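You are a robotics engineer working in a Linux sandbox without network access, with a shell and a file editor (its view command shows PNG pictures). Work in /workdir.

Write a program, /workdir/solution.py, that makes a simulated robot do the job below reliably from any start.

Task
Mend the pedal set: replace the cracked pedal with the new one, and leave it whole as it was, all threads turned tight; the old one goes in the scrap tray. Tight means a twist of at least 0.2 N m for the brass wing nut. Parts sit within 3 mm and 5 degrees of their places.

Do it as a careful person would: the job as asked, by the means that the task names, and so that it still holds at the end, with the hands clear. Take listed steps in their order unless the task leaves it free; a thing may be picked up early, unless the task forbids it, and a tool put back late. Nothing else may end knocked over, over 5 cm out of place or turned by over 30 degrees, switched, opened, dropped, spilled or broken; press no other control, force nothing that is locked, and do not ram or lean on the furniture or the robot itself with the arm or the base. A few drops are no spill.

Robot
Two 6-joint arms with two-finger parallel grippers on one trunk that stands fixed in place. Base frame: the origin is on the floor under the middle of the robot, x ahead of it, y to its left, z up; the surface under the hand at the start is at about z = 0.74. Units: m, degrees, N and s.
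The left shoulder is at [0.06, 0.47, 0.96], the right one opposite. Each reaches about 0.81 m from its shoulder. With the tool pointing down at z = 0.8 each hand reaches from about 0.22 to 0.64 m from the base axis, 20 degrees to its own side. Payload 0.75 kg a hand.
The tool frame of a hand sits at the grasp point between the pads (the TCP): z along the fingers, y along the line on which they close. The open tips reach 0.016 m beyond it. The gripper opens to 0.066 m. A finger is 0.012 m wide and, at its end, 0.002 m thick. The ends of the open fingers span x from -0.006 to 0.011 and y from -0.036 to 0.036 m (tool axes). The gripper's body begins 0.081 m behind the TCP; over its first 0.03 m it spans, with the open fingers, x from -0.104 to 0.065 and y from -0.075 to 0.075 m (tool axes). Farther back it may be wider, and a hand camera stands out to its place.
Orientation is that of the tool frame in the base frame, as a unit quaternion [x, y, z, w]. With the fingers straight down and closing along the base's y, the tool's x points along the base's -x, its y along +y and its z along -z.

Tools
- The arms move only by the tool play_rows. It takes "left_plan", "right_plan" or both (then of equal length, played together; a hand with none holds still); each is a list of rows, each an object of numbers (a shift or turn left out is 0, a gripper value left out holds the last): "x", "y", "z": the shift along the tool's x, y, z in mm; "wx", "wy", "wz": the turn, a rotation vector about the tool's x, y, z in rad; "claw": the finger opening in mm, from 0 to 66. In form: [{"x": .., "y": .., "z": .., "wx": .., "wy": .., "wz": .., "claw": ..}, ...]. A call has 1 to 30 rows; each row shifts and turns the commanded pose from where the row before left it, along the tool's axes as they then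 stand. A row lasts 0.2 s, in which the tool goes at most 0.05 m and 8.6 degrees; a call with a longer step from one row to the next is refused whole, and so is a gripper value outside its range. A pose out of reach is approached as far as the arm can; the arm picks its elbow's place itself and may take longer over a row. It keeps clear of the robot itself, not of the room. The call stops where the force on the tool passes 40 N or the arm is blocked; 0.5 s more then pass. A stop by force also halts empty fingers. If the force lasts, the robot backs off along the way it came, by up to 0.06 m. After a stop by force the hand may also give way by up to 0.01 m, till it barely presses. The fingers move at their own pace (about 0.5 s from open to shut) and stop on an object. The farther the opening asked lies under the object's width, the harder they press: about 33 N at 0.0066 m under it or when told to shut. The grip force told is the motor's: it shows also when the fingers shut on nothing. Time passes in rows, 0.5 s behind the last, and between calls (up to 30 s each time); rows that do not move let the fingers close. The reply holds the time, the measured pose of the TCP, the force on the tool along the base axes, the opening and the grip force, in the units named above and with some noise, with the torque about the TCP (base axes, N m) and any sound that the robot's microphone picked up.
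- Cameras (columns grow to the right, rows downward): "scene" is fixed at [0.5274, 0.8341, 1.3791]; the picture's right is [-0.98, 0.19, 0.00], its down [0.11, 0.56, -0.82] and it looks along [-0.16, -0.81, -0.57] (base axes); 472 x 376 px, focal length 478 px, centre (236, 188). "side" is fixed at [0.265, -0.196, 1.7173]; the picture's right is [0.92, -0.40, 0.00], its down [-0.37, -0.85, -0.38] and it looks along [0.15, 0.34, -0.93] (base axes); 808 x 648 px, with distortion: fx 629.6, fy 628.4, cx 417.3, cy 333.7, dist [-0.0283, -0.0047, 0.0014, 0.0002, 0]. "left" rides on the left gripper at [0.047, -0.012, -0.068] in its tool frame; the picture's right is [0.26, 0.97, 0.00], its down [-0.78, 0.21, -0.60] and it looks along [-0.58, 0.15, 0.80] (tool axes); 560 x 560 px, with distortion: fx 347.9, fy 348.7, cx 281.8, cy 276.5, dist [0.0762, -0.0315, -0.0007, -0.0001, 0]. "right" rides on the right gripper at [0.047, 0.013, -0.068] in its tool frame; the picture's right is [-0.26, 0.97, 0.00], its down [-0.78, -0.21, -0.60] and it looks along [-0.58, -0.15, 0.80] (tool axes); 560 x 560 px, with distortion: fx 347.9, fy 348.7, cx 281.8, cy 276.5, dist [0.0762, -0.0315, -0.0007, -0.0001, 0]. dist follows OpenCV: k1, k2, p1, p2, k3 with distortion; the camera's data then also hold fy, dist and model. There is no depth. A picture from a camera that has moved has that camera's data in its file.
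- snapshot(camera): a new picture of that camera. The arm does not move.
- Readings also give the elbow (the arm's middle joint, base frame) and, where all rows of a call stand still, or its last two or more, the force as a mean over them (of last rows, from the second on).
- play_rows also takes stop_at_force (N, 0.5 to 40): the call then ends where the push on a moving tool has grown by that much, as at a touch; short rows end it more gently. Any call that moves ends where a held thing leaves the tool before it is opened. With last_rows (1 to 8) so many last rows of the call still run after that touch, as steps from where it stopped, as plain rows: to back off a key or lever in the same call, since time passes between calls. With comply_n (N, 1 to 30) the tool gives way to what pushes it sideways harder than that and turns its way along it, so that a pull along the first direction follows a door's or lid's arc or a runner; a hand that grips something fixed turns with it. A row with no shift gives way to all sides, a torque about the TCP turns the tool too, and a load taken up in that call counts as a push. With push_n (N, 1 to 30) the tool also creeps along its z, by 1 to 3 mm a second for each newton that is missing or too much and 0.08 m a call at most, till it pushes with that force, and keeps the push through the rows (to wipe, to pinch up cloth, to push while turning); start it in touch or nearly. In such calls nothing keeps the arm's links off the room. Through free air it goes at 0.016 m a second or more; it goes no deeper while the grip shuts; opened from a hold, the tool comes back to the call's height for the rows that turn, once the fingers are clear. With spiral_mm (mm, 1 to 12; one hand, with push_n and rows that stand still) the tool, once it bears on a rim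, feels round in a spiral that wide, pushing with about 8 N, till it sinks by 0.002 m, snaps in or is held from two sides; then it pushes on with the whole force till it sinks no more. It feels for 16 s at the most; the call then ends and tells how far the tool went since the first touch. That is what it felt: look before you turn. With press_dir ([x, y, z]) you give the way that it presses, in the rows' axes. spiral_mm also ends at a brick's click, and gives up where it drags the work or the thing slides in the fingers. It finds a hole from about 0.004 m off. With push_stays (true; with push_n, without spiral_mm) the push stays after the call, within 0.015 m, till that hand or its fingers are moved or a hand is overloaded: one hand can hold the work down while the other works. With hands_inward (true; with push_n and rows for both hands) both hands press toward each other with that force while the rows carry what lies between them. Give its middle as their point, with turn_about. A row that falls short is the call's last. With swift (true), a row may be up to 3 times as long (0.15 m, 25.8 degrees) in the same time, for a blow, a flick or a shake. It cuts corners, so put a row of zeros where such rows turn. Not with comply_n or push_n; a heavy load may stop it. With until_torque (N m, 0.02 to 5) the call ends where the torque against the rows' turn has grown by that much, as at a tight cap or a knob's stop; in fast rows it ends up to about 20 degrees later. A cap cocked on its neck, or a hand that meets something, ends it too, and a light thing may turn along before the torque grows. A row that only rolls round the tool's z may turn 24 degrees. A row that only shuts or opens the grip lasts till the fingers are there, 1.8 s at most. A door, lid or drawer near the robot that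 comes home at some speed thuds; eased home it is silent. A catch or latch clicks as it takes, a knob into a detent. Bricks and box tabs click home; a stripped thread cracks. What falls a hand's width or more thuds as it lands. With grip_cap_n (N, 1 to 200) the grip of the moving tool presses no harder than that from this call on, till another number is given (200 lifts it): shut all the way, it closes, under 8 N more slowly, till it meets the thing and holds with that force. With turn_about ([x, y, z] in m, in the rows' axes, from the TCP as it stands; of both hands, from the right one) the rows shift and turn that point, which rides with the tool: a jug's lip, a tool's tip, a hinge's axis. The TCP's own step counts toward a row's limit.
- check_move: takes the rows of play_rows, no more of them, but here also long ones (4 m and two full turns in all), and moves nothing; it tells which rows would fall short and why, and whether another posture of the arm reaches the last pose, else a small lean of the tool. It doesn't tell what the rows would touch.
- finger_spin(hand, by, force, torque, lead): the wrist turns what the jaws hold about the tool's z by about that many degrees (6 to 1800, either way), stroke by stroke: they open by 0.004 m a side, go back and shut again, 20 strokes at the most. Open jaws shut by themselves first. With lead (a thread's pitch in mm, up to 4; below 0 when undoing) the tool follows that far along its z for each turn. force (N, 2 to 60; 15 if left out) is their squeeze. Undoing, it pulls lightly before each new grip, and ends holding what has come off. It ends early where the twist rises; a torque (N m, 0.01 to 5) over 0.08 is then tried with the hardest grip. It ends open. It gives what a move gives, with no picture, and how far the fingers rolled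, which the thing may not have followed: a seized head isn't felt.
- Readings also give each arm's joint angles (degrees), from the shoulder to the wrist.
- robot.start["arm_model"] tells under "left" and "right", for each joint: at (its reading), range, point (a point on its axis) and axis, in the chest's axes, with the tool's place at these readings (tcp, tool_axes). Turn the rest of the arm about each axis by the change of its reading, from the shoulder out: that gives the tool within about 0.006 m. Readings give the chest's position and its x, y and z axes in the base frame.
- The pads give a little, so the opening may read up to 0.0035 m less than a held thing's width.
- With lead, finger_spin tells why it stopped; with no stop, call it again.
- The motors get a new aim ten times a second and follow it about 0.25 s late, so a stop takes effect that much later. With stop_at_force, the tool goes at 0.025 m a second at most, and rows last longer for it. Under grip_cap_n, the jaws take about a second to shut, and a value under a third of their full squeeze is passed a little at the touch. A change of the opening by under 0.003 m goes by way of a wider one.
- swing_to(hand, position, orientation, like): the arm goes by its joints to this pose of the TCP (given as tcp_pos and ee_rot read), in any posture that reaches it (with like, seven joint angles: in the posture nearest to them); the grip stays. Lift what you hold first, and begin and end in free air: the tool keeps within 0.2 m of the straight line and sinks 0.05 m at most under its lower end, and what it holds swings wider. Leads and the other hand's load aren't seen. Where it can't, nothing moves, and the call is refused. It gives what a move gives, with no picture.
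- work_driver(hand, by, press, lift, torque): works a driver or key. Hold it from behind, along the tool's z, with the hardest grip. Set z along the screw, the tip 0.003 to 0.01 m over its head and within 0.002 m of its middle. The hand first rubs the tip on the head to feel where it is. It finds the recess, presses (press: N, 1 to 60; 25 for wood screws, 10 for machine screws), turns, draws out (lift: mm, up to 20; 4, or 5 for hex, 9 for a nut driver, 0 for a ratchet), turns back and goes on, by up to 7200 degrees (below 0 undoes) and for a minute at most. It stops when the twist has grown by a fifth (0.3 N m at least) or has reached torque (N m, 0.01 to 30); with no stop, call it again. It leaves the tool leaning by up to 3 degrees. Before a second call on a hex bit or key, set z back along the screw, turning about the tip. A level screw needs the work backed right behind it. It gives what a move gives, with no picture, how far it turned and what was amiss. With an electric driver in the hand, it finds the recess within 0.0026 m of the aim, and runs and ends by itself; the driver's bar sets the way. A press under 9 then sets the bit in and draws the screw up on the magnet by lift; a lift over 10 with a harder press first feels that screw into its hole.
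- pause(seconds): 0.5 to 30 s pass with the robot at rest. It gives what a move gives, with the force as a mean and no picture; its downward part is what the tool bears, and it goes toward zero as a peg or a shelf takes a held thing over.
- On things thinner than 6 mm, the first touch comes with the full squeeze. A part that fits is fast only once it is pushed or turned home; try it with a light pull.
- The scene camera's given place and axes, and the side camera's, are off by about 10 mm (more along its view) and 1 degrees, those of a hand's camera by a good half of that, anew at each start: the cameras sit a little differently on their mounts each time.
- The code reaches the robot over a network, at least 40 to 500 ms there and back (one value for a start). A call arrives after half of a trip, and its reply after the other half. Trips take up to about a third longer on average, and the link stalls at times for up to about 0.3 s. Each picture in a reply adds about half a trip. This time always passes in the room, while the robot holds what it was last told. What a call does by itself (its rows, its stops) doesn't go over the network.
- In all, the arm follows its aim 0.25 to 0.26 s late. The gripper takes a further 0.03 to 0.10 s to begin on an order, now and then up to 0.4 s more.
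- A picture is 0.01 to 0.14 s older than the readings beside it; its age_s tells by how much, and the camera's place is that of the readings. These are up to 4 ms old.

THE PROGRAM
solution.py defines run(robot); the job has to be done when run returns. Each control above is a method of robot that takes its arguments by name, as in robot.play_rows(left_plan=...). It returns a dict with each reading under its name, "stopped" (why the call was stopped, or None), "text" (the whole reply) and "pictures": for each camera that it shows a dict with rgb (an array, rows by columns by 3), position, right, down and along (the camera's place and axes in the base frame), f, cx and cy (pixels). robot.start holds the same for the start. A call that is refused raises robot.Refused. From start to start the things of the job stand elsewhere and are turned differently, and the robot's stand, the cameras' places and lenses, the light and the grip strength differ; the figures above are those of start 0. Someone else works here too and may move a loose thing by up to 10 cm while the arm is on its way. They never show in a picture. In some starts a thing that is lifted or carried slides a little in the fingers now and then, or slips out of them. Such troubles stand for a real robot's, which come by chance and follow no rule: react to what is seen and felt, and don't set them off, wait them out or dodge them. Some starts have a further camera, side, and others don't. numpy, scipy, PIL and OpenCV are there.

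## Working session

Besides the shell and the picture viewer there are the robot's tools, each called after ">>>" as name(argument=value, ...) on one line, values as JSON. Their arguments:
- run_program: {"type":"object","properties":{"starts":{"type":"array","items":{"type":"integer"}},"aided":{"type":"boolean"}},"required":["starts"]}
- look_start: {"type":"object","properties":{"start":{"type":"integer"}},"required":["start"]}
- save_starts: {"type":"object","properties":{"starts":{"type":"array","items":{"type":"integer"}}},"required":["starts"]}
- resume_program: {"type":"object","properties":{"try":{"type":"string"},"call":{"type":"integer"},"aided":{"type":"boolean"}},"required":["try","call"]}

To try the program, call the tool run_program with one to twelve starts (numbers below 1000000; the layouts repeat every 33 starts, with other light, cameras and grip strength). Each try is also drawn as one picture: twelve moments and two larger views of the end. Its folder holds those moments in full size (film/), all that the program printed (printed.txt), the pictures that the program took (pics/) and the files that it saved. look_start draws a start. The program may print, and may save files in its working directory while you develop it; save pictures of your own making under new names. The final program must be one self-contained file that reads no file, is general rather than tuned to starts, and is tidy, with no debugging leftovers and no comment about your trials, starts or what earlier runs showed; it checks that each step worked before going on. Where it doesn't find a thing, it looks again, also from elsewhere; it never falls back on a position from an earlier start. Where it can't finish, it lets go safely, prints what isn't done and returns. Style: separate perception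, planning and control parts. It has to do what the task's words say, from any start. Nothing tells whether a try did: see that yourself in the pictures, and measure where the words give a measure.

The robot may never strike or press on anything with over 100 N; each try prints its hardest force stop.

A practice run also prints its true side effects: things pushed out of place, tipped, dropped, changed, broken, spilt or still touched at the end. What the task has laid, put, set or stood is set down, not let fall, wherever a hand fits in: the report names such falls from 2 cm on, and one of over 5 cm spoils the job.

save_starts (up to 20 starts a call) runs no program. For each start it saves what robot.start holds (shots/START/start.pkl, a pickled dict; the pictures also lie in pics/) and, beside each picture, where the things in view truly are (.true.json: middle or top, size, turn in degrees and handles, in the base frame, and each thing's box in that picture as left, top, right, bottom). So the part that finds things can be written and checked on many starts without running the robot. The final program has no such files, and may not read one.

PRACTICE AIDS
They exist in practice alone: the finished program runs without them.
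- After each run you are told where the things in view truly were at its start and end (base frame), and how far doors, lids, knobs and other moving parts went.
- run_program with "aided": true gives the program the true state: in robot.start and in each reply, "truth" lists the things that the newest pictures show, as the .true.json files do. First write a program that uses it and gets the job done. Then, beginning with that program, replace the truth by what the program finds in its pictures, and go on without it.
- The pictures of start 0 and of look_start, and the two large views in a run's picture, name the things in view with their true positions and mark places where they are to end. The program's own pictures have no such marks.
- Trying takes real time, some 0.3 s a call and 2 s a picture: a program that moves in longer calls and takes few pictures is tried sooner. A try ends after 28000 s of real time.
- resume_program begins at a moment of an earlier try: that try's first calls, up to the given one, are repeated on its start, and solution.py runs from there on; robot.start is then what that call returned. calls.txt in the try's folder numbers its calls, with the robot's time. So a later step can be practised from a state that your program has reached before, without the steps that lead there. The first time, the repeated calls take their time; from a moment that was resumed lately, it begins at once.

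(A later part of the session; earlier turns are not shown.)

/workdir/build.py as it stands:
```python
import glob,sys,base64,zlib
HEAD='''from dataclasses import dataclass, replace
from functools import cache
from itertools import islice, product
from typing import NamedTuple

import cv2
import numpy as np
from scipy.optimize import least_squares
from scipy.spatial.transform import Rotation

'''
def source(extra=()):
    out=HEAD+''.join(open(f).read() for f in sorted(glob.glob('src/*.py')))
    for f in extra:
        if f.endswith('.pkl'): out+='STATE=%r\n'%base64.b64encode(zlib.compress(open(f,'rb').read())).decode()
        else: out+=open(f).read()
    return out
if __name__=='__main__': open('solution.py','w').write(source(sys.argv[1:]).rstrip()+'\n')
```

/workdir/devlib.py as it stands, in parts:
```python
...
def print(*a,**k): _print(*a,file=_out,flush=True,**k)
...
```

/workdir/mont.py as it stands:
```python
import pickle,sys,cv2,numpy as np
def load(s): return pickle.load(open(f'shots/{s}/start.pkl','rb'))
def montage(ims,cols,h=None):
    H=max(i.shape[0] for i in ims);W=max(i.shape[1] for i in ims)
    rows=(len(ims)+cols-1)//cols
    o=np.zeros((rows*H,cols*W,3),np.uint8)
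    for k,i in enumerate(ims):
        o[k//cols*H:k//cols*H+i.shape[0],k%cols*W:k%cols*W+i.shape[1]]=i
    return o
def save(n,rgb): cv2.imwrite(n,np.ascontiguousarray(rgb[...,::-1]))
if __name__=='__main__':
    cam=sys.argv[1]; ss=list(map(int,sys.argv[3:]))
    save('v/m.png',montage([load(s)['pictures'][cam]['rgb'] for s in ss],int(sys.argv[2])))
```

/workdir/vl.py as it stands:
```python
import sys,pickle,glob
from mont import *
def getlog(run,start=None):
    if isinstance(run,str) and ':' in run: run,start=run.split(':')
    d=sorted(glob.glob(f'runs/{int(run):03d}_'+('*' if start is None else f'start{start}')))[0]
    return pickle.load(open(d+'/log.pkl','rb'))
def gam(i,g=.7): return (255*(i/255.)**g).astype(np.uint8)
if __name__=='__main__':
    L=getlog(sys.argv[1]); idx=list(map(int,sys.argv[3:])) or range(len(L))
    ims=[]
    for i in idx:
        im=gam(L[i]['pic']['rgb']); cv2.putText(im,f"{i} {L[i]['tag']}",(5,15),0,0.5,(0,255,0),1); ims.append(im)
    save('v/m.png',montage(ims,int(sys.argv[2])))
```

```bash
cd /workdir; cat src/h_planning.py
```

```text
# ======================================================================================
# Planning: viewpoints, grips, places and routes
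# ======================================================================================

HOVER = 0.055
CLEAR_HEIGHT = BENCH + HANDLE_TOP + 0.02
EASY_REACH = 0.47
RUN_IN = 0.045
HAND_BODY = slice(36)               # those of the hand's points that are not on the fingers
ON, OFF = 1, -1
SQUARE_YAWS = rad([0, 90, 180, -90])
HAND_FOR = {"cover": "left", "bar": "left", "left nut": "left", "right nut": "right",
            "old pedal": "right", "new pedal": "right"}


@cache
def hand_points(width):
    """Points on the camera, the gripper's body and the fingers, in tool axes."""
    camera = [(x, y, z) for x, z in ((0.03, -0.055), (0.068, -0.05)) for y in (-0.035, 0.0, 0.035)]
    body = list(product(np.linspace(-0.104, 0.065, 6), np.linspace(-0.075, 0.075, 5), [-0.081]))
    zs = np.linspace(FINGER_TIP, -0.068, 9)
    out, *ends = (np.interp(-zs, (-FINGER_TIP, 0, 0.03, 0.06), values) for values in (
        (0.001, 0.009, 0.022, 0.035), (-0.005, -0.009, -0.02, -0.03), (0.008, 0.011, 0.018, 0.025)))
    return np.vstack([camera, body, *(np.c_[x, side * (width / 2 + out), zs]
                                      for side in (-1, 1) for x in ends)])


def lowest_of_body(T):
    return apply(T, hand_points(OPEN)[HAND_BODY])[:, 2].min()


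def gap_to(points, things):
    """The least distance from the points to the solids of the things, up to 0.05 m."""
    least = 0.05
    for shape, pose in things:
        p, solids = apply(inv(pose), points), np.asarray(shape.solids)
        near = ((solids[:, 0] < p.max(0) + least) & (solids[:, 1] > p.min(0) - least)).all(1)
        outside = np.maximum(solids[near, 0] - p[:, None], p[:, None] - solids[near, 1]).clip(0)
        least = np.linalg.norm(outside, axis=2).min(initial=least)
    return least


def overhang(T):
    """How far the hand reaches over the back of the zone, where an instruction card leans."""
    points = apply(T, hand_points(OPEN))
    return max(0.0, (points[:, 0] - 0.62 - 0.36 * (points[:, 2] - BENCH)).max())


def viewpoints(arm, target, distances, pitches, leans):
    """Tool poses in free air from which the camera has the target above the fingertips."""
    for yaw, distance, pitch, lean in product(range(-180, 180, 20), distances, pitches, leans):
        R = downward([0, 0, 0], rad(yaw), rad(pitch))[:3, :3] @ rotation([rad(lean), 0, 0])
        T = frame(R, target - R @ apply(arm.mount, distance * unit([0, -0.2, 1])))
        if (arm.chain.stretch(T) < -0.012 and T[0, 3] > 0.2 and not overhang(T)
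                and apply(T, hand_points(OPEN))[:, 2].min() > CLEAR_HEIGHT):
            yield T


def overviews(arm, points, distance):
    """Viewpoints that show the points well, the best first, each from another side."""
    def cost(T):
        uv = arm.lens.pixels(apply(inv(T @ arm.mount), points))
        sight = points.mean(0) - apply(T, arm.mount[:3, 3])
        turn = norm(rotvec(T[:3, :3].T @ now[:3, :3]))
        return (-4 * sample(arm.lens.free, uv).mean() + unit(sight)[2] + 2 * norm(sight)
                + 0.15 * turn)

    now, given = arm.pose, []
    choices = viewpoints(arm, points.mean(0), (distance, 1.25 * distance), (-12, 0, 12, 24, 34),
                         (-15, 0, 15))
    for T in sorted(choices, key=cost):
        if all(abs(wrap(yaw_of(T) - yaw)) > rad(50) for yaw in given) and arm.margin(T) > 0.01:
            given.append(yaw_of(T))
            yield T


def calibration_views(arm, target, count):
    """The viewpoints that tell most about the joints' offsets, in a handy order."""
    def knowledge(T):
        _, J = arm.chain.forward(arm.solve(T), True)
        turn = J[3:]
        move = J[:3] + np.cross(turn.T, target - T[:3, 3]).T
        J = np.c_[np.r_[move, turn], np.eye(6)[:, [0, 1, 5]]]
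        J /= np.repeat([0.0006, 0.003], 3)[:, None]
        return J.T @ J

    choices = list(viewpoints(arm, target, (0.24, 0.3), (0, 14, 26), (-16, 0, 16)))
    choices = [T for T in choices[::max(1, len(choices) // 90)] if arm.margin(T) > 0.012]
    gains = [knowledge(T) for T in choices]
    known, picked = np.diag(np.r_[OFFSET_SPREAD, 1, 1, 1] ** -2.0), []
    while gains and len(picked) < count:
        k = int(np.argmax([np.linalg.slogdet(known + gain)[1] for gain in gains]))
        known = known + gains.pop(k)
        picked.append(choices.pop(k))
    picked.sort(key=lambda T: arm.solve(T)[5])
    return picked if arm.joints[5] < 0 else picked[::-1]


def grips(kind, pitches=(0,), leans=(0,), alongs=(0.0,), flip_cost=0.0):
    """Ways to hold a thing, each with its cost: the tool's pose in the thing's frame."""
    pads = shift(z=FINGER_TIP - 0.004)
    lowest = apply(kind.grip, hand_points(kind.opening))[:, 2].min()
    for flip, pitch, lean, along in product((0, 1), pitches, leans, alongs):
        turn = Rotation.from_euler("ZYX", [180 * flip, pitch, lean], degrees=True).as_matrix()
        grip = kind.grip @ shift(along) @ pads @ frame(turn) @ inv(pads)
        sunk = lowest - apply(grip, hand_points(kind.opening))[:, 2].min()
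        yield (flip * flip_cost + (abs(pitch) + 3 * abs(lean)) / 15 + abs(along) / 0.05,
               raised(grip, max(0.0, sunk - 0.0005)))


def nut_grips(sense, pitches=(0,)):
    """The grips on the hub's flats that suit turning it on or off."""
    return [(cost, level(0, 0, 0, -sense * FLATS) @ grip) for cost, grip in grips(NUT, pitches)]


def grip_works(arm, kind, T, things, clearance=0.004):
    if max(arm.chain.stretch(T), arm.chain.stretch(raised(T, HOVER))) > -0.005:
        return False
    return (lowest_of_body(T) > BENCH + 0.012
            and all(norm(untwist(inv(T) @ other) * np.repeat([1, 0.05], 3)) > 0.012
                    for other in arm.blocked)
            and gap_to(apply(T, hand_points(kind.opening)), things) > clearance
            and arm.margin(T) > 0.005)


def choose_grip(arm, kind, choices, stations, clearance=0.004):
    """The cheapest grip that works at each station (a pose, the things round it), with its cost."""
    best = (np.inf, None)
    for cost, grip in sorted(choices, key=lambda choice: choice[0]):
        if cost < best[0] and all(grip_works(arm, kind, pose @ grip, things, clearance)
                                  for pose, things in stations):
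            rolls = np.array([arm.solve(pose @ grip)[5] for pose, _ in stations])
            cost += (0.3 * abs(np.diff(rolls)).sum() + 0.05 * abs(rolls[0] - arm.joints[5])
                     + 60 * max(overhang(pose @ grip) for pose, _ in stations))
            best = min(best, (cost, grip), key=lambda choice: choice[0])
    return best


def places(bench, arm, kind, things, source, yaws, least=0.011):
    """Poses on the bench with room for a thing and in easy reach, the best first."""
    room, found = bench.room(things), []
    half = int(np.linalg.norm(kind.shape.corners[..., :2], axis=2).max() / bench.CELL) + 2
    for yaw in yaws:
        turned = level(0, 0, 0, yaw)
        mask = fill_hulls(np.zeros((2 * half + 1,) * 2, np.uint8),
                          apply(turned, kind.shape.corners)[..., :2] / bench.CELL + half)
        gap = cv2.erode(room, mask, borderValue=0)[::2, ::2]
        spots, gap = bench.grid[::2, ::2][gap > least], gap[gap > least]
        held_at = spots + apply(turned, kind.grip[:3, 3])
        reach = np.linalg.norm((held_at - arm.chain.shoulder)[:, :2], axis=1)
        cost = (3 * np.maximum(reach - EASY_REACH, 0) + 8 * np.maximum(0.025 - gap, 0)
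                + np.linalg.norm(spots[:, :2] - source[:2, 3], axis=1)
                + 0.02 * abs(wrap(yaw - yaw_of(source))))
        found += [(c, *spot, yaw) for c, spot in zip(cost, spots)]
    found = np.array(sorted(found)).reshape(-1, 5)[:, 1:]
    while len(found):
        yield level(*found[0])
        found = found[abs(found - found[0]).max(1) > 0.01]


def plan_spots(scene, arms, names, things, fingers, clearance):
    """For each of the parts a spot to wait on and the grip to bring it there, or None.

    `fingers` holds the points where a hand will be at work; the spots keep clear of them.
    """
    if not names:
        return {}
    name, tried = names[0], []
    arm, kind, source = arms[HAND_FOR[name]], KINDS[name], scene.pose(name)
    uses = [nut_grips(OFF), nut_grips(ON)] if kind is NUT else [list(grips(kind))]
    for spot in islice(places(scene.bench, arm, kind, things, source, SQUARE_YAWS), 400):
        if (any(norm((spot - other)[:2, 3]) < 0.02 for other in tried)
                or any(gap_to(points, [(kind.shape, spot)]) < 0.008 for points in fingers)):
            continue
        found = [choose_grip(arm, kind, choices, [(source, []), (spot, things)], clearance)[1]
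                 for choices in uses]
        if all(grip is not None for grip in found):
            more = [apply(spot @ grip, hand_points(kind.opening)) for grip in found]
            rest = plan_spots(scene, arms, names[1:], things + [(kind.shape, spot)], fingers + more,
                              clearance)
            if rest is not None:
                return {name: (spot, found[0]), **rest}
            tried.append(spot)
            if len(tried) == 2 * len(names):
                break
    return None


def curve(start, goal, bends=(0, 0, 0)):
    """Poses close together from start to goal; `bends` make x, y or the turn come early or late."""
    move = np.r_[(goal - start)[:2, 3], wrap(yaw_of(goal) - yaw_of(start))]
    t = np.linspace(0, 1, int(max(norm(move[:2]) / 0.02, abs(move[2]) / rad(4))) + 2)[:, None]
    return [level(*(start[:2, 3] + [x, y]), BENCH, yaw_of(start) + turn)
            for x, y, turn in (t + np.array(bends) * t * (1 - t)) * move]


def gaps_along(bench, room, shape, route):
    return np.array([room[bench.footprint([(shape, pose)]) > 0].min(initial=1.0) for pose in route])


def best_route(bench, start, goal, things, low=()):
    """A roomy way to slide the housing, and the least gap along it.

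    The housing turns easily only while it slides, and stops where it should only at the end of
    an even sweep: so the turn is spread over the way, which ends with a straight run-in.
    Its pedals may pass over the `low` things.
    """
    def gaps(route):
        return np.min([gaps_along(bench, *layer, route) for layer in layers], 0)

    def cost(route):
        steps = np.array([untwist(inv(a) @ b) for a, b in zip(route, route[1:])])
        lengths = np.linalg.norm(steps[:, :2], axis=1)
        lack = np.maximum(0.03 - gaps(route), 0)
        return (1e4 * (lack ** 2).max() + 1e4 * (lack ** 2).mean() + 8 * lengths.sum()
                + 0.1 * (abs(steps[:, 5]) / (lengths + 0.002)).max())

    layers = [(bench.room(things, edge=False), HOUSING.shape)]
    if low:
        layers.append((bench.distance_from(low), foot_shape()))
    nearest = min(start[0, 3], goal[0, 3]) - 0.001
    corners = [shift(*way) @ goal for way in circle(RUN_IN, 8) if goal[0, 3] + way[0] > nearest]
    route = min((curve(start, corner, bends) + curve(corner, goal)[1:] for corner in corners
                 for bends in product((0, -1, 1), (0, -1, 1), (0, -0.6, 0.6))), key=cost)
    return route, gaps(route).min()


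def work_pose(scene, right):
    """Where the housing is in reach of both hands, with room for a pedal beside the tray."""
    tray_edge = apply(scene.poses["tray"], TRAY.shape.corners)[..., 1].max()
    pose = level(max(0.355, scene.bench.front + HALF_WIDTH + 0.015),
                 np.clip(tray_edge + 0.225, 0.025, 0.095), BENCH, -np.pi / 2)
    while max(right.chain.stretch(raised(pose @ scene.seat(name) @ KINDS[name].grip, HOVER))
              for name in ("right nut", "new pedal")) > -0.013 and pose[1, 3] > -0.02:
        pose = shift(y=-0.002) @ pose
    return pose


def plan_lift(scene, arms, name, first, suits):
    """Hand, grip and goal for lifting a part to a place that `suits`, or None.

    The places in `first` are tried before all others.
    """
    kind, pose, things = KINDS[name], scene.poses[name], scene.things(name)
    obstacles = things + scene.bench.clutter()
    yaws = rad([-90, 90, -80, 100, -100, 80]) if kind is PEDAL else SQUARE_YAWS
    pitches = range(-30, 31, 10)
    alongs = (0, -0.012, 0.012, -0.025, -0.035 if kind is PEDAL else 0.025)
    ways = nut_grips(ON, pitches) if kind is NUT else list(grips(kind, pitches, alongs=alongs))
    for clearance, hand in product((0.004, 0.001), sorted(arms, key=lambda h: h != HAND_FOR[name])):
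        arm = arms[hand]
        choices = [(cost, grip) for cost, grip in ways
                   if grip_works(arm, kind, pose @ grip, obstacles, clearance)]
        goals = places(scene.bench, arms[HAND_FOR[name]], kind, things, pose, yaws)
        for goal in [*first, *islice(goals, 200)] if choices else ():
            _, grip = choose_grip(arm, kind, choices, [(pose, []), (goal, obstacles)])
            if grip is not None and suits(goal):
                return hand, grip, goal
    return None


def nut_pinch(pose, turn, pitch):
    """The tool's pose for taking a nut however it lies: by its wing tips, or across its hub."""
    middle = apply(pose, [0, 0, 0.0148 if turn % 180 else 0.005])
    ground = max(apply(pose, NUT.shape.points)[:, 2].min(), BENCH)
    T = downward([0, 0, 0], yaw_of(pose) + rad(turn), rad(pitch))
    low, high = sorted(apply(T, FINGER_EDGES[0] * [1, 0, 1]), key=lambda corner: corner[2])
    pad = low + (high - low) * max(0.18, 0.5 - abs(pitch) / 60)
    depth = max(ground - 0.0005, middle[2] - 0.004 - 0.02 * abs(pose[2, 0]))
    return shift(*(middle - pad)[:2], depth - low[2]) @ T


def plan_righting(scene, arms, name):
    """Hand, hold, grip and goal that stand a fallen nut up, or else lay it where that can be done.

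    The hand can lean farthest when it sets the nut down on an end of the closed housing.
    """
    def works(arm, hold, T, clearance):
        return (not overhang(T) and grip_works(arm, hold, T, obstacles, clearance)
                and arm.margin(raised(T, 0.11)) > 0.005)

    def handy(arm, goal):
        pinches = (nut_pinch(goal, turn, pitch) for turn in (90, -90) for pitch in (-35, 35))
        return any(T[:2, 2] @ goal[:2, 2] < 0.05 and works(arm, WINGS, T, 0.008) for T in pinches)

    pose, things = scene.poses[name], scene.things(name)
    obstacles, plans = things + scene.bench.clutter(), []
    pitches, steep = (0, -12, 12, -24, 24, -35, 35), (-50, 50, -64, 64)
    for hand, turn, pitch in product(arms, (0, 90, 180, -90), pitches):
        hold, T = WINGS if turn % 180 else NUT, nut_pinch(pose, turn, pitch)
        if works(arms[hand], hold, raised(T, 0.004), 0.002):
            for end in pitches + steep if hold is WINGS else [pitch]:
                lying = downward([0, 0, 0], 0, rad(end)) @ inv(T) @ pose
                tilt = tilt_of(lying)
                cost = (max(tilt, rad(12)) + 0.2 * (end in steep) if tilt < rad(34)
                        else 1 + abs(tilt - min(tilt_of(pose), rad(125))) + (hold is NUT))
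                cost += 0.1 * rad(abs(pitch) + abs(end)) + 0.05 * (hand != HAND_FOR[name])
                if tilt < rad(34) or end not in steep:
                    plans.append((cost, hand, hold, inv(pose) @ T, end, lying))
    for _, hand, hold, grip, end, lying in sorted(plans, key=lambda plan: plan[0])[:30]:
        arm, tips = arms[hand], apply(lying @ grip, FINGER_EDGES[0] * [1, 0, 1])
        lowest = np.r_[apply(lying, NUT.shape.points), tips][:, 2].min()
        lying = shift(*-lying[:2, 3], -lowest) @ lying
        spots = ([scene.place(name) @ shift(0, -0.042)] if end in steep else
                 islice(places(scene.bench, arm, NUT, things, pose, [0.0], 0.035), 0, 300, 6))
        for spot, yaw in product(spots, rad(np.arange(0, 360, 10 if end in steep else 30))):
            goal = spot @ level(0, 0, 0, yaw) @ lying
            if (works(arm, WINGS, goal @ grip, 0.005 if end in steep else 0.008)
                    and (tilt_of(goal) < rad(34) or handy(arm, goal))):
                return hand, hold, grip, goal
    return None


def plan_toppling(scene, arms, name):
    """Hand, hold, grip and goal that set a long part down aslant, so that it falls off its side."""
    kind, pose, things = KINDS[name], scene.poses[name], scene.things(name)
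    obstacles, hold = things + scene.bench.clutter(), replace(kind, width=0.012, opening=0.034)
    side = max((-1, 1), key=lambda side: (pose @ rolled(kind, side * np.pi / 2))[2, 2])
    ways = [(cost, rolled(kind, side * np.pi / 2) @ grip) for cost, grip in
            grips(hold, range(-30, 31, 10), (0, -12, 12), (0, -0.012, -0.025, -0.04, 0.06))]
    for hand in sorted(arms, key=lambda hand: hand != HAND_FOR[name]):
        arm = arms[hand]
        choices = [way for way in ways if grip_works(arm, hold, pose @ way[1], obstacles, 0.002)]
        spots = places(scene.bench, arm, kind, things, pose, SQUARE_YAWS)
        for spot in islice(spots, 300) if choices else ():
            goal = spot @ rolled(kind, -side * rad(57))
            goal = raised(goal, BENCH - apply(goal, kind.shape.points)[:, 2].min())
            _, grip = choose_grip(arm, hold, choices, [(pose, []), (goal, obstacles)])
            if grip is not None:
                return hand, hold, grip, goal
    return None


def plan_slide(scene, arms, name):
    """Hand, grip and route that slide a part to where its own hand can lift it, or None."""
    def trouble(T):
        far = np.linalg.norm(apply(T, wrists) - chain.shoulder, axis=1).min() - chain.span
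        cell = (apply(T, kind.grip[:3, 3])[:2] - bench.corner) / bench.CELL
        cramped = 0.05 - sample(room, cell[::-1])
        return max(far, -0.04) + max(cramped, 0)

    bench, kind, pose, things = scene.bench, KINDS[name], scene.poses[name], scene.things(name)
    chain = arms[HAND_FOR[name]].chain
    wrists = [apply(raised(grip, HOVER), [0, 0, -chain.hand_length])
              for _, grip in grips(kind, (-20, 0, 20))]
    room, plans = bench.room(things, edge=False), []
    least = min(0.012, *gaps_along(bench, room, kind.shape, [pose]))
    steps = np.arange(-0.14, 0.141, 0.02)
    goals = [shift(x, y) @ pose @ level(0, 0, 0, rad(turn))
             for x, y, turn in product(steps, steps, (0, -20, 20, -40, 40))]
    goals = [(trouble(T) + 0.1 * norm(untwist(inv(pose) @ T) * [1, 1, 0, 0, 0, 0.2]), T)
             for T in goals if trouble(T) < trouble(pose) - 0.008
             and apply(T, kind.shape.corners)[..., 0].min() > bench.corner[0]]
    goals = [(cost, curve(pose, T)) for cost, T in sorted(goals, key=lambda goal: goal[0])]
    goals = [goal for goal in goals if gaps_along(bench, room, kind.shape, goal[1]).min() >= least]
    choices = sorted(grips(kind, range(-30, 31, 10), (0, -12, 12, -22, 22), kind.alongs),
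                     key=lambda choice: choice[0])
    for hand, arm in arms.items():
        usable = (choice for choice in choices if grip_works(arm, kind, pose @ choice[1], things))
        for grip_cost, grip in islice(usable, 12):
            for cost, route in goals:
                if (all(grip_works(arm, kind, T @ grip, things) for T in route[::-3])
                        and abs(arm.solve(route[-1] @ grip) - arm.solve(pose @ grip))[5] < 2):
                    plans.append((cost + 0.004 * grip_cost, hand, grip, route))
                    break
    return min(plans, key=lambda plan: plan[0])[1:] if plans else None
```

```bash
cd /workdir; cat dev.py; cat t35.py; cat t51.py; cat vv.py; cat mk.sh; cat e.py; cat tr.sh; ls runs/042_start57 runs/042_start150
```

```text
import build,pickle,glob,json
DEBUG=0
exec(compile(build.source(),'src','exec'))
from mont import load,montage,save
from vl import getlog,gam
np.set_printoptions(precision=3,suppress=True,linewidth=200)
def chain_of(st,h): return Chain(st['arm_model'][h],frame(np.array(st['chest axes']).T,st['chest position']))
def draw(V,S,T,im=None,z=1,col=(0,255,0),org=(0,0),nrm=0):
    if im is None: im=cv2.resize(gam(V.rgb),None,fx=z,fy=z,interpolation=cv2.INTER_CUBIC)
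    P,uv,n,t=S.outline(V,T); f=lambda a:tuple(np.round(((a-org+.5)*z-.5)*8).astype(int).tolist())
    for a,b in zip(uv,n):
        cv2.circle(im,f(a),8,col,-1,cv2.LINE_AA,3)
        if nrm: cv2.line(im,f(a),f(a+nrm*b),(255,0,0),1,cv2.LINE_AA,3)
    return im
def truthT(truth,name='housing cover'):
    t=[t for t in truth if t['name']==name][0]; return level(*t['centre'][:2],.74,rad(t['yaw']))
def views(run,idx=None):
    L=getlog(run); out=[]
    for i in (idx if idx is not None else range(len(L))):
        e=L[i]; V=View(e['pic']); V.e=e
        if 'tool' in e: V.tool=e['tool']; V.joints=e['joints']; V.width=e['width']; V.pose=e['tool']@e['mount']; V.mount=e['mount']; hide_fingers(V,e['mount'],e['width'])
        out.append(V)
    return out
def ortho(V,T,xr,yr,z,res=.00025,grid=.01,mask=False):
    xs=np.arange(xr[0],xr[1],res)+res/2; ys=np.arange(yr[1],yr[0],-res)-res/2
    X,Y=np.meshgrid(xs,ys); uv=V.project(apply(T,np.stack([X,Y,np.full_like(X,z)],-1))).astype(np.float32)
    im=cv2.remap(gam(V.rgb),uv,None,cv2.INTER_CUBIC)
    if grid:
        for x in np.arange(np.ceil(xr[0]/grid),xr[1]/grid):
            for y in np.arange(np.ceil(yr[0]/grid),yr[1]/grid):
                p=(int((x*grid-xr[0])/res),int((yr[1]-y*grid)/res)); cv2.circle(im,p,2 if x%5==0 and y%5==0 else 1,(255,0,0) if x==0 or y==0 else (0,255,0),-1)
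    return im
def state(path):
    import io,builtins
    class U(pickle.Unpickler):
        def persistent_load(s,i): return None
    builtins._G=globals(); return U(open(path,'rb')).load()[2]
def fit_shape(make,p0,obs,prior=.002,reaches=(8,5,3,2,2),pp=(.006,.006,1e-5,1e-5,1e-5,.03),jit=(.0004,.0015),fixed=()):
    """obs: list of (views, T). returns params, poses"""
    names=list(p0); p=np.array([p0[n] for n in names],float); Ts=[T for _,T in obs]; n=len(p); VV=[(g,v) for g,(vs,_) in enumerate(obs) for v in vs]
    x=np.r_[p,np.zeros(6*len(obs)+6*len(VV))]; x0=x.copy(); W=1/np.r_[[1e-6 if k in fixed else prior for k in names],np.tile(pp,len(obs)),np.tile(np.repeat(jit,3),len(VV))]**2
    for reach in reaches:
      for sc in (reach/2,reach/4):
        S=make(**dict(zip(names,x[:n]))); D=[]
        for e in np.eye(n):
            t=make(**dict(zip(names,x[:n]+1e-8*e))).table; D.append((t[:,:3]-S.table[:,:3])/1e-8 if len(t)==len(S.table) else 0*S.table[:,:3])
        S.table=np.c_[S.table,np.hstack(D)]; Hm=np.diag(W); g=W*(x0-x); sh=[]; TT=[]
        for k,(gi,v) in enumerate(VV):
            a=n+6*gi; b=n+6*len(obs)+6*k; T=twist(x[b:b+6])@inv(v.pose)@Ts[gi]@twist(x[a:a+6]); TT.append(T)
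            P,uv,nr,rows=S.outline(v,T); off,st=v.edges(uv,nr,reach,rows[:,12:15]);
            s=st/(1+(off/sc)**2); pk=np.arange(len(P)),s.argmax(1); gap=off[pk]; w=s[pk]/max(sc,.6)**2; sh.append(((abs(gap)<1.2)&(st[pk]>0)).mean())
            C=apply(T,P); sl=nr*v.focal/C[:,2:]; sl=np.c_[sl,-(sl*C[:,:2]).sum(1)/C[:,2]]; so=sl@T[:3,:3]
            J=np.c_[(rows[:,18:].reshape(len(P),n,3)*so[:,None]).sum(2),so,np.cross(P,so),sl,np.cross(C,sl)]; c=np.r_[np.arange(n),a+np.arange(6),b+np.arange(6)]
            Hm[np.ix_(c,c)]+=J.T@(J*w[:,None]); g[c]+=J.T@(w*gap)
        x=x+np.linalg.solve(Hm,g)
    sd=np.sqrt(np.diag(np.linalg.inv(Hm)))
    print(' '.join('%s=%.2f(%.2f)'%(k,a*1e3,b*1e3) for k,a,b in zip(names,x,sd))); print('shares',np.array(sh))
    return dict(zip(names,x[:n])),[Ts[g]@twist(x[n+6*g:n+6*g+6]) for g in range(len(obs))],[(v,T) for (_,v),T in zip(VV,TT)]
def sheet(S,VT,cols=3,size=520,name='v/m.png'):
    ims=[]
    for v,T in VT:
        uv=S.outline(v,T)[1]; c=(uv.min(0)+uv.max(0))/2; r=max((uv.max(0)-uv.min(0)).max()/2+10,30); z=size/(2*r); o=c-r
        im=cv2.warpAffine(gam(v.rgb),np.array([[z,0,(.5-o[0])*z-.5],[0,z,(.5-o[1])*z-.5]]),(size,size),flags=cv2.INTER_CUBIC); ims.append(draw(v,S,T,im,z,org=o))
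    save(name,montage(ims,cols))
from dev import *
import sys
run=sys.argv[1]; L=getlog(run)
for i,e in enumerate(L):
    if sys.argv[2] in e['tag']: print(i,e['n'],end=' | ')
from dev import *
import dev,time
dev.DEBUG=1
J=state('runs/038_start27/state_drop679.pkl'); S=J.scene; arm,name,last=J.lost
L=getlog('38:27'); idx=[i for i,e in enumerate(L) if e['n']>679][1:4]; V=views('38:27',idx)
for v in V:
    v.front=S.bench.front
    for t in S.twins(name): hide(v,PEDAL.shape,t)
t=time.time(); P=find_fallen(V,PEDAL,last,.12); print(time.time()-t, np.degrees(yaw_of(last)))
S.note_fallen(name,P); t=time.time(); p=plan_toppling(S,J.hands.arms,name); print(time.time()-t,p and (p[0],p[2][:3,3],p[3][:3,3],np.degrees([tilt_of(P@p[2]),tilt_of(p[3]@p[2]),yaw_of(p[3])])))
save('v/m.png',montage([draw(v,PEDAL.shape,inv(v.pose)@P) for v in V],3))
# vv.py scale RUN:start idx... [RUN:start idx...]  -> v/m.png, with the fitted housing/held overlay omitted
from dev import *
import sys
ims=[]; z=float(sys.argv[1])
for a in sys.argv[2:]:
    if ':' in a: L=getlog(a); run=a
    else:
        e=L[int(a)]; im=cv2.resize(gam(e['pic']['rgb']),None,fx=z,fy=z,interpolation=cv2.INTER_AREA); cv2.putText(im,'%s %s n%d'%(run,a,e['n']),(4,14),0,.45,(0,255,0),1); ims.append(im)
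save('v/m.png',montage(ims,max(1,int(1500/ims[0].shape[1]))))
#!/bin/bash
# mk.sh "python settings" [state.pkl]
echo "$1" > cfg.py; python3 build.py devlib.py $2 cfg.py e.py; python3 -m pyflakes solution.py 2>/dev/null | grep -v "redefin\|imported" | head
import random
TRAP={'on':0,'left':None}; DROPS=globals().get('DROPS',()); LAST=globals().get('LAST',99)
_play=Arm.play
def _trapped(self,rows,**o):
    if TRAP['on'] and self.load and TRAP['left'] is not None:
        if TRAP['left']<len(rows):
            k=TRAP['left']; TRAP['left']=None; rows=[dict(r) for r in rows[:k+3]]; rows[k]['claw']=min(66,1000*self.width+5)
            name=self.load; self.load=None; _play(self,rows); _play(self,[{'claw':0}]); print('  TRAP',name); raise Lost(self,name,self.load_pose)
        TRAP['left']-=len(rows)
    _play(self,rows,**o)
Arm.play=_trapped
def _wrap(f):
    def g(*a):
        TRAP['on']+=1
        try: return f(*a)
        finally: TRAP['on']-=1
    return g
Hands.lift=_wrap(Hands.lift); Hands.carry=_wrap(Hands.carry)
def run(robot):
    import time
    R=Spy(robot); rnd=random.Random(str(robot.start['left_tcp_pos'])+str(robot.start['right_tcp_pos']))
    try:
        J=restore(R) if 'STATE' in globals() else Job(R); J.k=getattr(J,'k',0); J.scene.__dict__.setdefault('holds',{})
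        if getattr(J,'lost',None): J.hands.withdraw(J.lost[0]); J.hands.find_again(*J.lost); J.lost=None
        for words,step,*a in J.steps()[J.k:LAST]:
            R.tag=step.__name__+''.join('_'+x.replace(' ','') for x in a)
            print('==',R.tag,'call',R.n,'t %.0f'%R.last['t'],'cpu %.0f'%time.process_time())
            TRAP['left']=rnd.randint(2,22) if J.k+1 in DROPS else None
            J.attempt(step,*a); J.lost=None; J.k+=1; checkpoint(R,J,str(J.k))
        if J.k==14: J.clear_hands()
        _print('done',R.n,'t %.0f'%R.last['t'])
    except Exception as e:
        import traceback; print(traceback.format_exc()[-700:]); _print('FAILED',R.tag,R.n,repr(e)[:150])
        for A in J.hands.arms.values(): A.load=None; A.look()
    finally: R.dump()
#!/bin/bash
# usage: tr.sh RUN  -> noteworthy lines per start
for d in runs/$(printf %03d $1)_*; do echo "#### $d $(tail -1 $d/printed.txt | cut -c1-150)"; awk '/^== /{tag=$2} /again|SLID|stopped|not tight|None$|housing off|Error/{ if ($0 !~ /torque grew/) print substr(tag,1,14) ":" substr($0,1,W)} /strokes/{s=s" "$2} END{print "strokes" s}' W=${2:-150} $d/trace.txt; done
runs/042_start150:
calls.txt
film
film.png
log.pkl
pics
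printed.txt
solution.py
state_1.pkl
state_2.pkl
state_3.pkl
state_4.pkl
state_5.pkl
state_6.pkl
state_7.pkl
state_8.pkl
state_9.pkl
trace.txt

runs/042_start57:
calls.txt
film
film.png
log.pkl
pics
printed.txt
solution.py
state_1.pkl
state_2.pkl
state_3.pkl
state_4.pkl
state_5.pkl
state_6.pkl
state_7.pkl
state_drop182.pkl
state_drop613.pkl
trace.txt
```

```bash
cd /workdir; tail -40 runs/042_start57/trace.txt | cut -c1-220; python3 - <<'E'
from dev import *
L=getlog('42:57')
print([(i,e['n']) for i,e in enumerate(L) if e['n']>595])
E
tail -30 runs/042_start57/calls.txt | cut -c1-200
```

```text
  track share 0.79 n 186 [-0.12  0.03 -0.22] [0.32 0.34 1.31]
  reach bar [ 0.16 -0.47  0.4   1.55  2.06 -0.41]
  width 0.0229
  held firm 1.00 80 [-0.41  0.16  1.76 -3.14 -7.47  5.62] slid 0.99 80 [-2.28  0.19  1.79 -2.34 -9.88  5.47] 
  held firm 0.79 62 [-0.22 -0.05 -1.47 -0.04  3.88 -3.34] slid 0.98 82 [-4.26  0.16  0.47 -1.29  3.5  -0.62] SLID
  lay bar [ 2.62 -0.94  1.77 -0.92 -8.49 -0.24] [-3.1  1.4  2.4]
CHECKPOINT 7 call 584
== scrap_pedal call 584 t 1043 cpu 79
 seek tray True (array([ 473.58, -258.46]), '-0.8', '1.00')
 seek housing True (array([362.19,  30.5 ]), '-90.0', '0.82')
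  track share 0.81 n 82 [-0.23 -1.31  1.85] [0.34 0.34 1.45]
  reach old pedal [-0.47  1.03  0.74 -1.83 -4.41  1.48]
  width 0.0156
  pins 0.37 -0.6
  held firm 0.61 43 [-0.17  0.06 -2.02  0.17 -0.07 -2.29] slid 0.66 46 [  0.44  -0.03   0.41  -0.23 -20.68   0.73] 
  pins 0.35 0.4
   ease [1.39 2.14 9.33] [10.4 16.  -7.1]
  pins 0.35 -0.0
  held firm 0.67 47 [-0.31  0.05 -0.4   0.57  1.77 -1.07] slid 0.67 47 [-0.29  0.05 -0.41  0.52  2.84 -1.01] 
  pins 0.35 0.4
  [613] stopped in row 10 (right hand): the held thing left the tool; the commanded pose is now the measured one
again: the old pedal is not where it should be
CHECKPOINT drop613 call 613
 seek housing True (array([360.95,  29.73]), '-90.3', '0.87')
  fallen [ 537.62 -225.14  721.03] 58 100 0.69 249 [0.56 0.6  0.88]
 seek tray True (array([ 473.51, -258.62]), '-0.8', '1.00')
 seek housing True (array([361.7 ,  29.69]), '-90.3', '0.89')
Traceback (most recent call last):
  File "solution.py", line 2830, in run
    J.attempt(step,*a); J.lost=None; J.k+=1; checkpoint(R,J,str(J.k))
    ~~~~~~~~~^^^^^^^^^
  File "solution.py", line 2470, in attempt
    return step(*arguments)
  File "solution.py", line 2651, in scrap_pedal
    self.make_ready(name)
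    ~~~~~~~~~~~~~~~^^^^^^
  File "solution.py", line 2675, in make_ready
    raise Stuck(f"the {name} cannot be taken from where it lies")
<run_path>.Stuck: the old pedal cannot be taken from where it lies

[(83, 610), (84, 612), (85, 619), (86, 621), (87, 623), (88, 626), (89, 628), (90, 630), (91, 631), (92, 632)]
603 1076.6 s play_rows
604 1077.7 s play_rows
605 1078.8 s play_rows
606 1079.9 s play_rows
607 1081.0 s play_rows
608 1082.4 s play_rows
609 1084.7 s play_rows
610 1085.1 s snapshot
611 1087.0 s play_rows
612 1087.4 s snapshot
613 1090.7 s play_rows
614 1092.2 s play_rows
615 1093.5 s play_rows
616 1095.0 s play_rows
617 1098.0 s play_rows
618 1099.6 s play_rows
619 1100.0 s snapshot
620 1102.5 s play_rows
621 1102.9 s snapshot
622 1105.8 s play_rows
623 1106.2 s snapshot
624 1112.2 s play_rows
625 1113.8 s play_rows
626 1114.2 s snapshot
627 1147.4 s play_rows
628 1147.8 s snapshot
629 1151.6 s play_rows
630 1152.0 s snapshot
631 1153.1 s snapshot
632 1153.8 s snapshot
```

```bash
cd /workdir; grep -n "^==" runs/042_start150/trace.txt; awk '/^== take_off_cover/{p=1} p' runs/042_start150/trace.txt | cut -c1-200 | grep -v "track share" | head -100
```

```text
1:== survey call 0 t 0 cpu 2
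14:== arrange call 44 t 88 cpu 16
71:== choose_spots call 133 t 230 cpu 31
75:== take_off_leftnut call 142 t 257 cpu 32
115:== take_off_rightnut call 261 t 426 cpu 35
157:== take_off_cover call 364 t 578 cpu 37
168:== take_off_bar call 392 t 614 cpu 39
176:== scrap_pedal call 417 t 646 cpu 40
199:== put_in_newpedal call 452 t 700 cpu 46
239:== put_in_bar call 507 t 768 cpu 49
== take_off_cover call 364 t 578 cpu 37
  reach cover [-0.21 -0.41 -0.53  2.36 -1.68  0.17]
  width 0.0418
  held firm 0.90 90 [-0.2   0.06 -0.08  2.77 -1.74  1.02] slid 0.90 90 [-0.46  0.06 -0.16  2.83 -4.14  1.22] 
   ease [-1.26 -1.46 10.82] [  9.5 -16.1  -5.9]
  held firm 0.95 95 [-0.1   0.01 -0.02  0.24 -2.12  0.4 ] slid 0.95 95 [-0.27  0.01 -0.08  0.4  -3.94  0.5 ] 
  held firm 0.92 92 [-0.07  0.    0.03 -0.79 -0.26  0.2 ] slid 0.92 92 [-0.15  0.    0.01 -0.77 -0.87  0.26] 
  lay cover [ 0.48 -0.28 -0.03 -3.18  3.2  -2.33] [-0.8  0.1  5. ]
CHECKPOINT 6 call 392
== take_off_bar call 392 t 614 cpu 39
  reach bar [-0.8   0.02 -0.12  1.41  1.86  1.62]
  width 0.0229
  held firm 0.98 84 [-0.3  -0.03  0.13 -2.23  0.62 -1.13] slid 0.98 86 [-2.06 -0.01  0.21 -0.99  4.34 -1.5 ] 
  held firm 0.97 83 [-0.25 -0.    0.26 -2.12 -0.54  0.18] slid 0.97 84 [-1.67  0.03  0.45 -1.42  1.21  0.17] 
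  lay bar [-1.07  2.07  1.05  2.29  6.3  -7.65] [ 1.6 -1.7  3.4]
CHECKPOINT 7 call 417
== scrap_pedal call 417 t 646 cpu 40
 seek tray True (array([ 480.7 , -252.57]), '0.1', '1.00')
 seek housing True (array([358.04,  18.  ]), '-90.6', '0.82')
  reach old pedal [ 0.36  0.25  0.3  -0.87  3.   -1.76]
  width 0.0157
  pins 0.42 -0.4
  held firm 0.71 55 [ 0.61  0.03 -0.5  -0.07 -9.6  -2.63] slid 0.75 58 [  0.54   0.01   0.78   0.77 -19.77  -0.9 ] 
  pins 0.42 -0.4
   ease [0.81 0.09 9.48] [ 9.6 12.3 -7.3]
  pins 0.40 -0.0
  held firm 0.74 57 [ 0.39  0.02 -0.09  0.11 -2.42 -0.63] slid 0.74 57 [ 0.35  0.01 -0.1   0.16 -3.62 -0.69] 
  pins 0.41 -0.4
  pins 0.33 -0.2
  held firm 0.43 33 [-0.18  0.08  0.25  0.23  0.74 -0.83] slid 0.53 41 [  0.34   0.02   3.24  -0.14 -22.9   -0.66] 
  pins 0.34 -0.0
  below 0.962686838564207 26666
  pins 0.42 -0.0
  held firm 0.39 29 [ 0.07 -0.05 -1.4  -0.43  0.13  2.91] slid 0.44 34 [   1.72   -0.05   -4.84   -0.21 -119.65    2.36] 
  pins 0.36 0.4
  lay old pedal [-1.13  0.79  1.95  3.71  2.7   2.32] [-10.6  -4.8   8.8]
 seek tray True (array([ 481.84, -250.35]), '0.2', '1.00')
CHECKPOINT 8 call 452
== put_in_newpedal call 452 t 700 cpu 46
 seek housing True (array([358.76,  18.26]), '-90.5', '0.89')
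 seek new pedal True (array([ 403.96, -156.16]), '90.5', '1.00')
  recheck new pedal [-1.26  0.33  0.82]
  reach new pedal [-0.32  0.24 -0.28 -1.19 -3.23 -4.66]
  width 0.0157
  along near 0.84 64 far 0.60 36
  pins 0.27 0.6
  held firm 0.85 64 [ 0.25 -0.05 -0.43  0.   -5.83  3.86] slid 0.79 61 [ -0.06  -0.17   1.63   2.97 -21.56  -0.38] 
  pins 0.24 -0.2
   ease [-0.33  0.04  8.28] [10.4  8.2 -8.7]
  pins 0.23 -0.0
  held firm 0.87 65 [ 0.18 -0.01 -0.11  0.22 -1.94  0.87] slid 0.80 60 [ 0.1  -0.03  0.32  0.98 -5.14 -0.26] 
  pins 0.21 -0.2
  pins 0.40 -0.2
  held firm 0.91 68 [ 0.38  0.02 -0.3  -0.22 -0.89  0.21] slid 0.91 68 [ 0.37  0.02 -0.3  -0.12 -1.34  0.23] 
  pins 0.41 -0.4
   above [-0.45  3.28  4.21  9.67  2.95 -3.44]
     at [ 0.13  0.87 -3.73  1.24  2.93 -4.57] [0.8 0.3 0.2]
     at [ 0.13  0.87 -3.73  1.24  2.93 -4.57] [0.8 0.3 0.2]
  pins 0.39 -0.0
  held firm 0.91 68 [ 0.29  0.    0.21 -1.13  2.79 -2.85] slid 0.91 68 [ 0.6   0.01  0.33 -0.68  5.99 -2.46] 
  pins 0.39 -0.4
   ends [-8.7  -8.69] [-0.2 -1.2 -0.9]
   above [-0.1   0.11  3.59 -0.05 -0.4   2.68]
     at [-2.06  0.44  0.3   5.27 10.1   1.48] [-0.7 -2.1  8. ]
     at [-2.03  0.41  0.24  3.29  9.97  1.41] [ -7.5 -12.1   3.6]
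   above [ 0.78 -1.05  2.78 -4.16 -0.48  0.78]
     at [-0.81  1.12 -6.26  3.23  4.02  3.99] [-3.1 -4.9  0.6]
     at [ 0.34 -0.14 -8.38  1.58 -5.72 -0.12] [ -7.3 -10.6  -2.1]
   down 1.3 [-3.6 -6.7  2.8]
   down 0.4 [-3.8 -5.   5.5]
  pins 0.47 0.2
  held firm 0.78 59 [-0.04  0.09 -0.65  2.18 -1.23 -1.45] slid 0.83 63 [-0.11  0.03 -0.07  0.45 -6.28 -2.62] 
  pins 0.47 -0.0
   home [-0.23  1.16  0.95 -0.24  0.47  1.15]
  pins 0.46 0.2
CHECKPOINT 9 call 507
== put_in_bar call 507 t 768 cpu 49
 seek housing True (array([352.18,  21.98]), '-91.0', '0.81')
 seek bar True (array([384.77, 354.14]), '179.6', '1.00')
  recheck bar [-0.53  0.    1.5 ]
  reach bar [ -1.71  -1.14 -13.03   6.28 -10.55   2.65]
again: the fingers do not get round the bar
 seek housing True (array([352.53,  21.56]), '-91.0', '0.82')
 seek bar True (array([384.81, 354.  ]), '179.7', '1.00')
  recheck bar [ 0.31 -0.03 -0.26]
  [533] stopped in row 4 (left hand): the force on the tool passed its limit at 46 N (the readings are from after the stop); the commanded pose is now the measured one
  reach bar [  1.57   0.35 -13.57  -1.99   6.92  -8.26]
again: the fingers do not get round the bar
 seek housing True (array([353. ,  22.7]), '-91.0', '0.91')
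 seek bar True (array([385.22, 354.03]), '179.7', '1.00')
 lift left [0.01 0.   0.   0.   0.   0.  ] [0.4  0.36] 180.0
  recheck bar [ 0.81 -0.03 -0.5 ]
  reach bar [  1.29   0.21 -13.09   1.01   4.57   9.3 ]
again: the fingers do not get round the bar
 seek housing True (array([353.03,  22.64]), '-91.0', '0.92')
 seek bar True (array([385.1 , 354.31]), '179.7', '1.00')
 lift left [0.03 0.   0.   0.   0.   0.  ] [0.4  0.36] 180.0
  recheck bar [1.27 0.39 0.26]
  reach bar [  2.83   0.84 -13.14  -2.04  12.59   2.75]
again: the fingers do not get round the bar
```

```bash
cd /workdir; python3 vv.py 0.66 42:57 84 85 86 87 88 89 90 91; cp v/m.png v/a.png; python3 - <<'E'
from dev import *
L=getlog('42:150')
print([(i,e['n']) for i,e in enumerate(L) if e['n']>385])
E
sed -n 239,320p runs/042_start150/trace.txt | cut -c1-170 | grep -v "seek housing\|recheck" | tail -32
```

```text
[(57, 388), (58, 395), (59, 408), (60, 411), (61, 422), (62, 424), (63, 428), (64, 437), (65, 439), (66, 441), (67, 443), (68, 452), (69, 454), (70, 456), (71, 460), (72, 467), (73, 469), (74, 471), (75, 474), (76, 483), (77, 504), (78, 507), (79, 512), (80, 514), (81, 517), (82, 525), (83, 527), (84, 531), (85, 538), (86, 540), (87, 543), (88, 554), (89, 556), (90, 559), (91, 569), (92, 571), (93, 575), (94, 582), (95, 584), (96, 587), (97, 594), (98, 596), (99, 599), (100, 608), (101, 610), (102, 613), (103, 618), (104, 619)]
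 lift left [0.01 0.   0.   0.   0.   0.  ] [0.4  0.36] 180.0
  reach bar [  1.29   0.21 -13.09   1.01   4.57   9.3 ]
again: the fingers do not get round the bar
 seek bar True (array([385.1 , 354.31]), '179.7', '1.00')
 lift left [0.03 0.   0.   0.   0.   0.  ] [0.4  0.36] 180.0
  reach bar [  2.83   0.84 -13.14  -2.04  12.59   2.75]
again: the fingers do not get round the bar
 seek bar True (array([385.02, 354.31]), '179.7', '1.00')
 lift left [0.03 0.   0.   0.   0.   3.14] [0.4  0.36] 180.0
  reach bar [ -0.5    0.71 -13.07  -0.06  -2.18  14.46]
again: the fingers do not get round the bar
 seek bar True (array([384.92, 353.97]), '179.7', '1.00')
 lift left [ 0.01 -0.   -0.   -0.27  0.    3.13] [0.43 0.36] 180.0
  reach bar [  1.87  -1.07 -12.73   3.38  -2.29   7.89]
again: the fingers do not get round the bar
 seek bar True (array([384.42, 353.85]), '179.6', '1.00')
 lift left [-0.01 -0.   -0.   -0.27  0.    3.13] [0.43 0.36] 180.0
  reach bar [  0.52  -0.84 -12.65   7.39  -4.11  10.2 ]
again: the fingers do not get round the bar
 seek bar True (array([384.63, 353.7 ]), '179.6', '1.00')
 lift left [ 0.01  0.   -0.    0.27 -0.    3.13] [0.43 0.36] 180.0
  [615] stopped in row 4 (left hand): the force on the tool passed its limit at 40 N (the readings are from after the stop); the commanded pose is now the measured one
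  reach bar [ -6.33  -1.82 -13.56  12.64 -23.42   1.63]
again: the fingers do not get round the bar
Traceback (most recent call last):
  File "solution.py", line 2830, in run
    J.attempt(step,*a); J.lost=None; J.k+=1; checkpoint(R,J,str(J.k))
    ~~~~~~~~~^^^^^^^^^
  File "solution.py", line 2480, in attempt
    raise Stuck(reason)
<run_path>.Stuck: the fingers do not get round the bar
```

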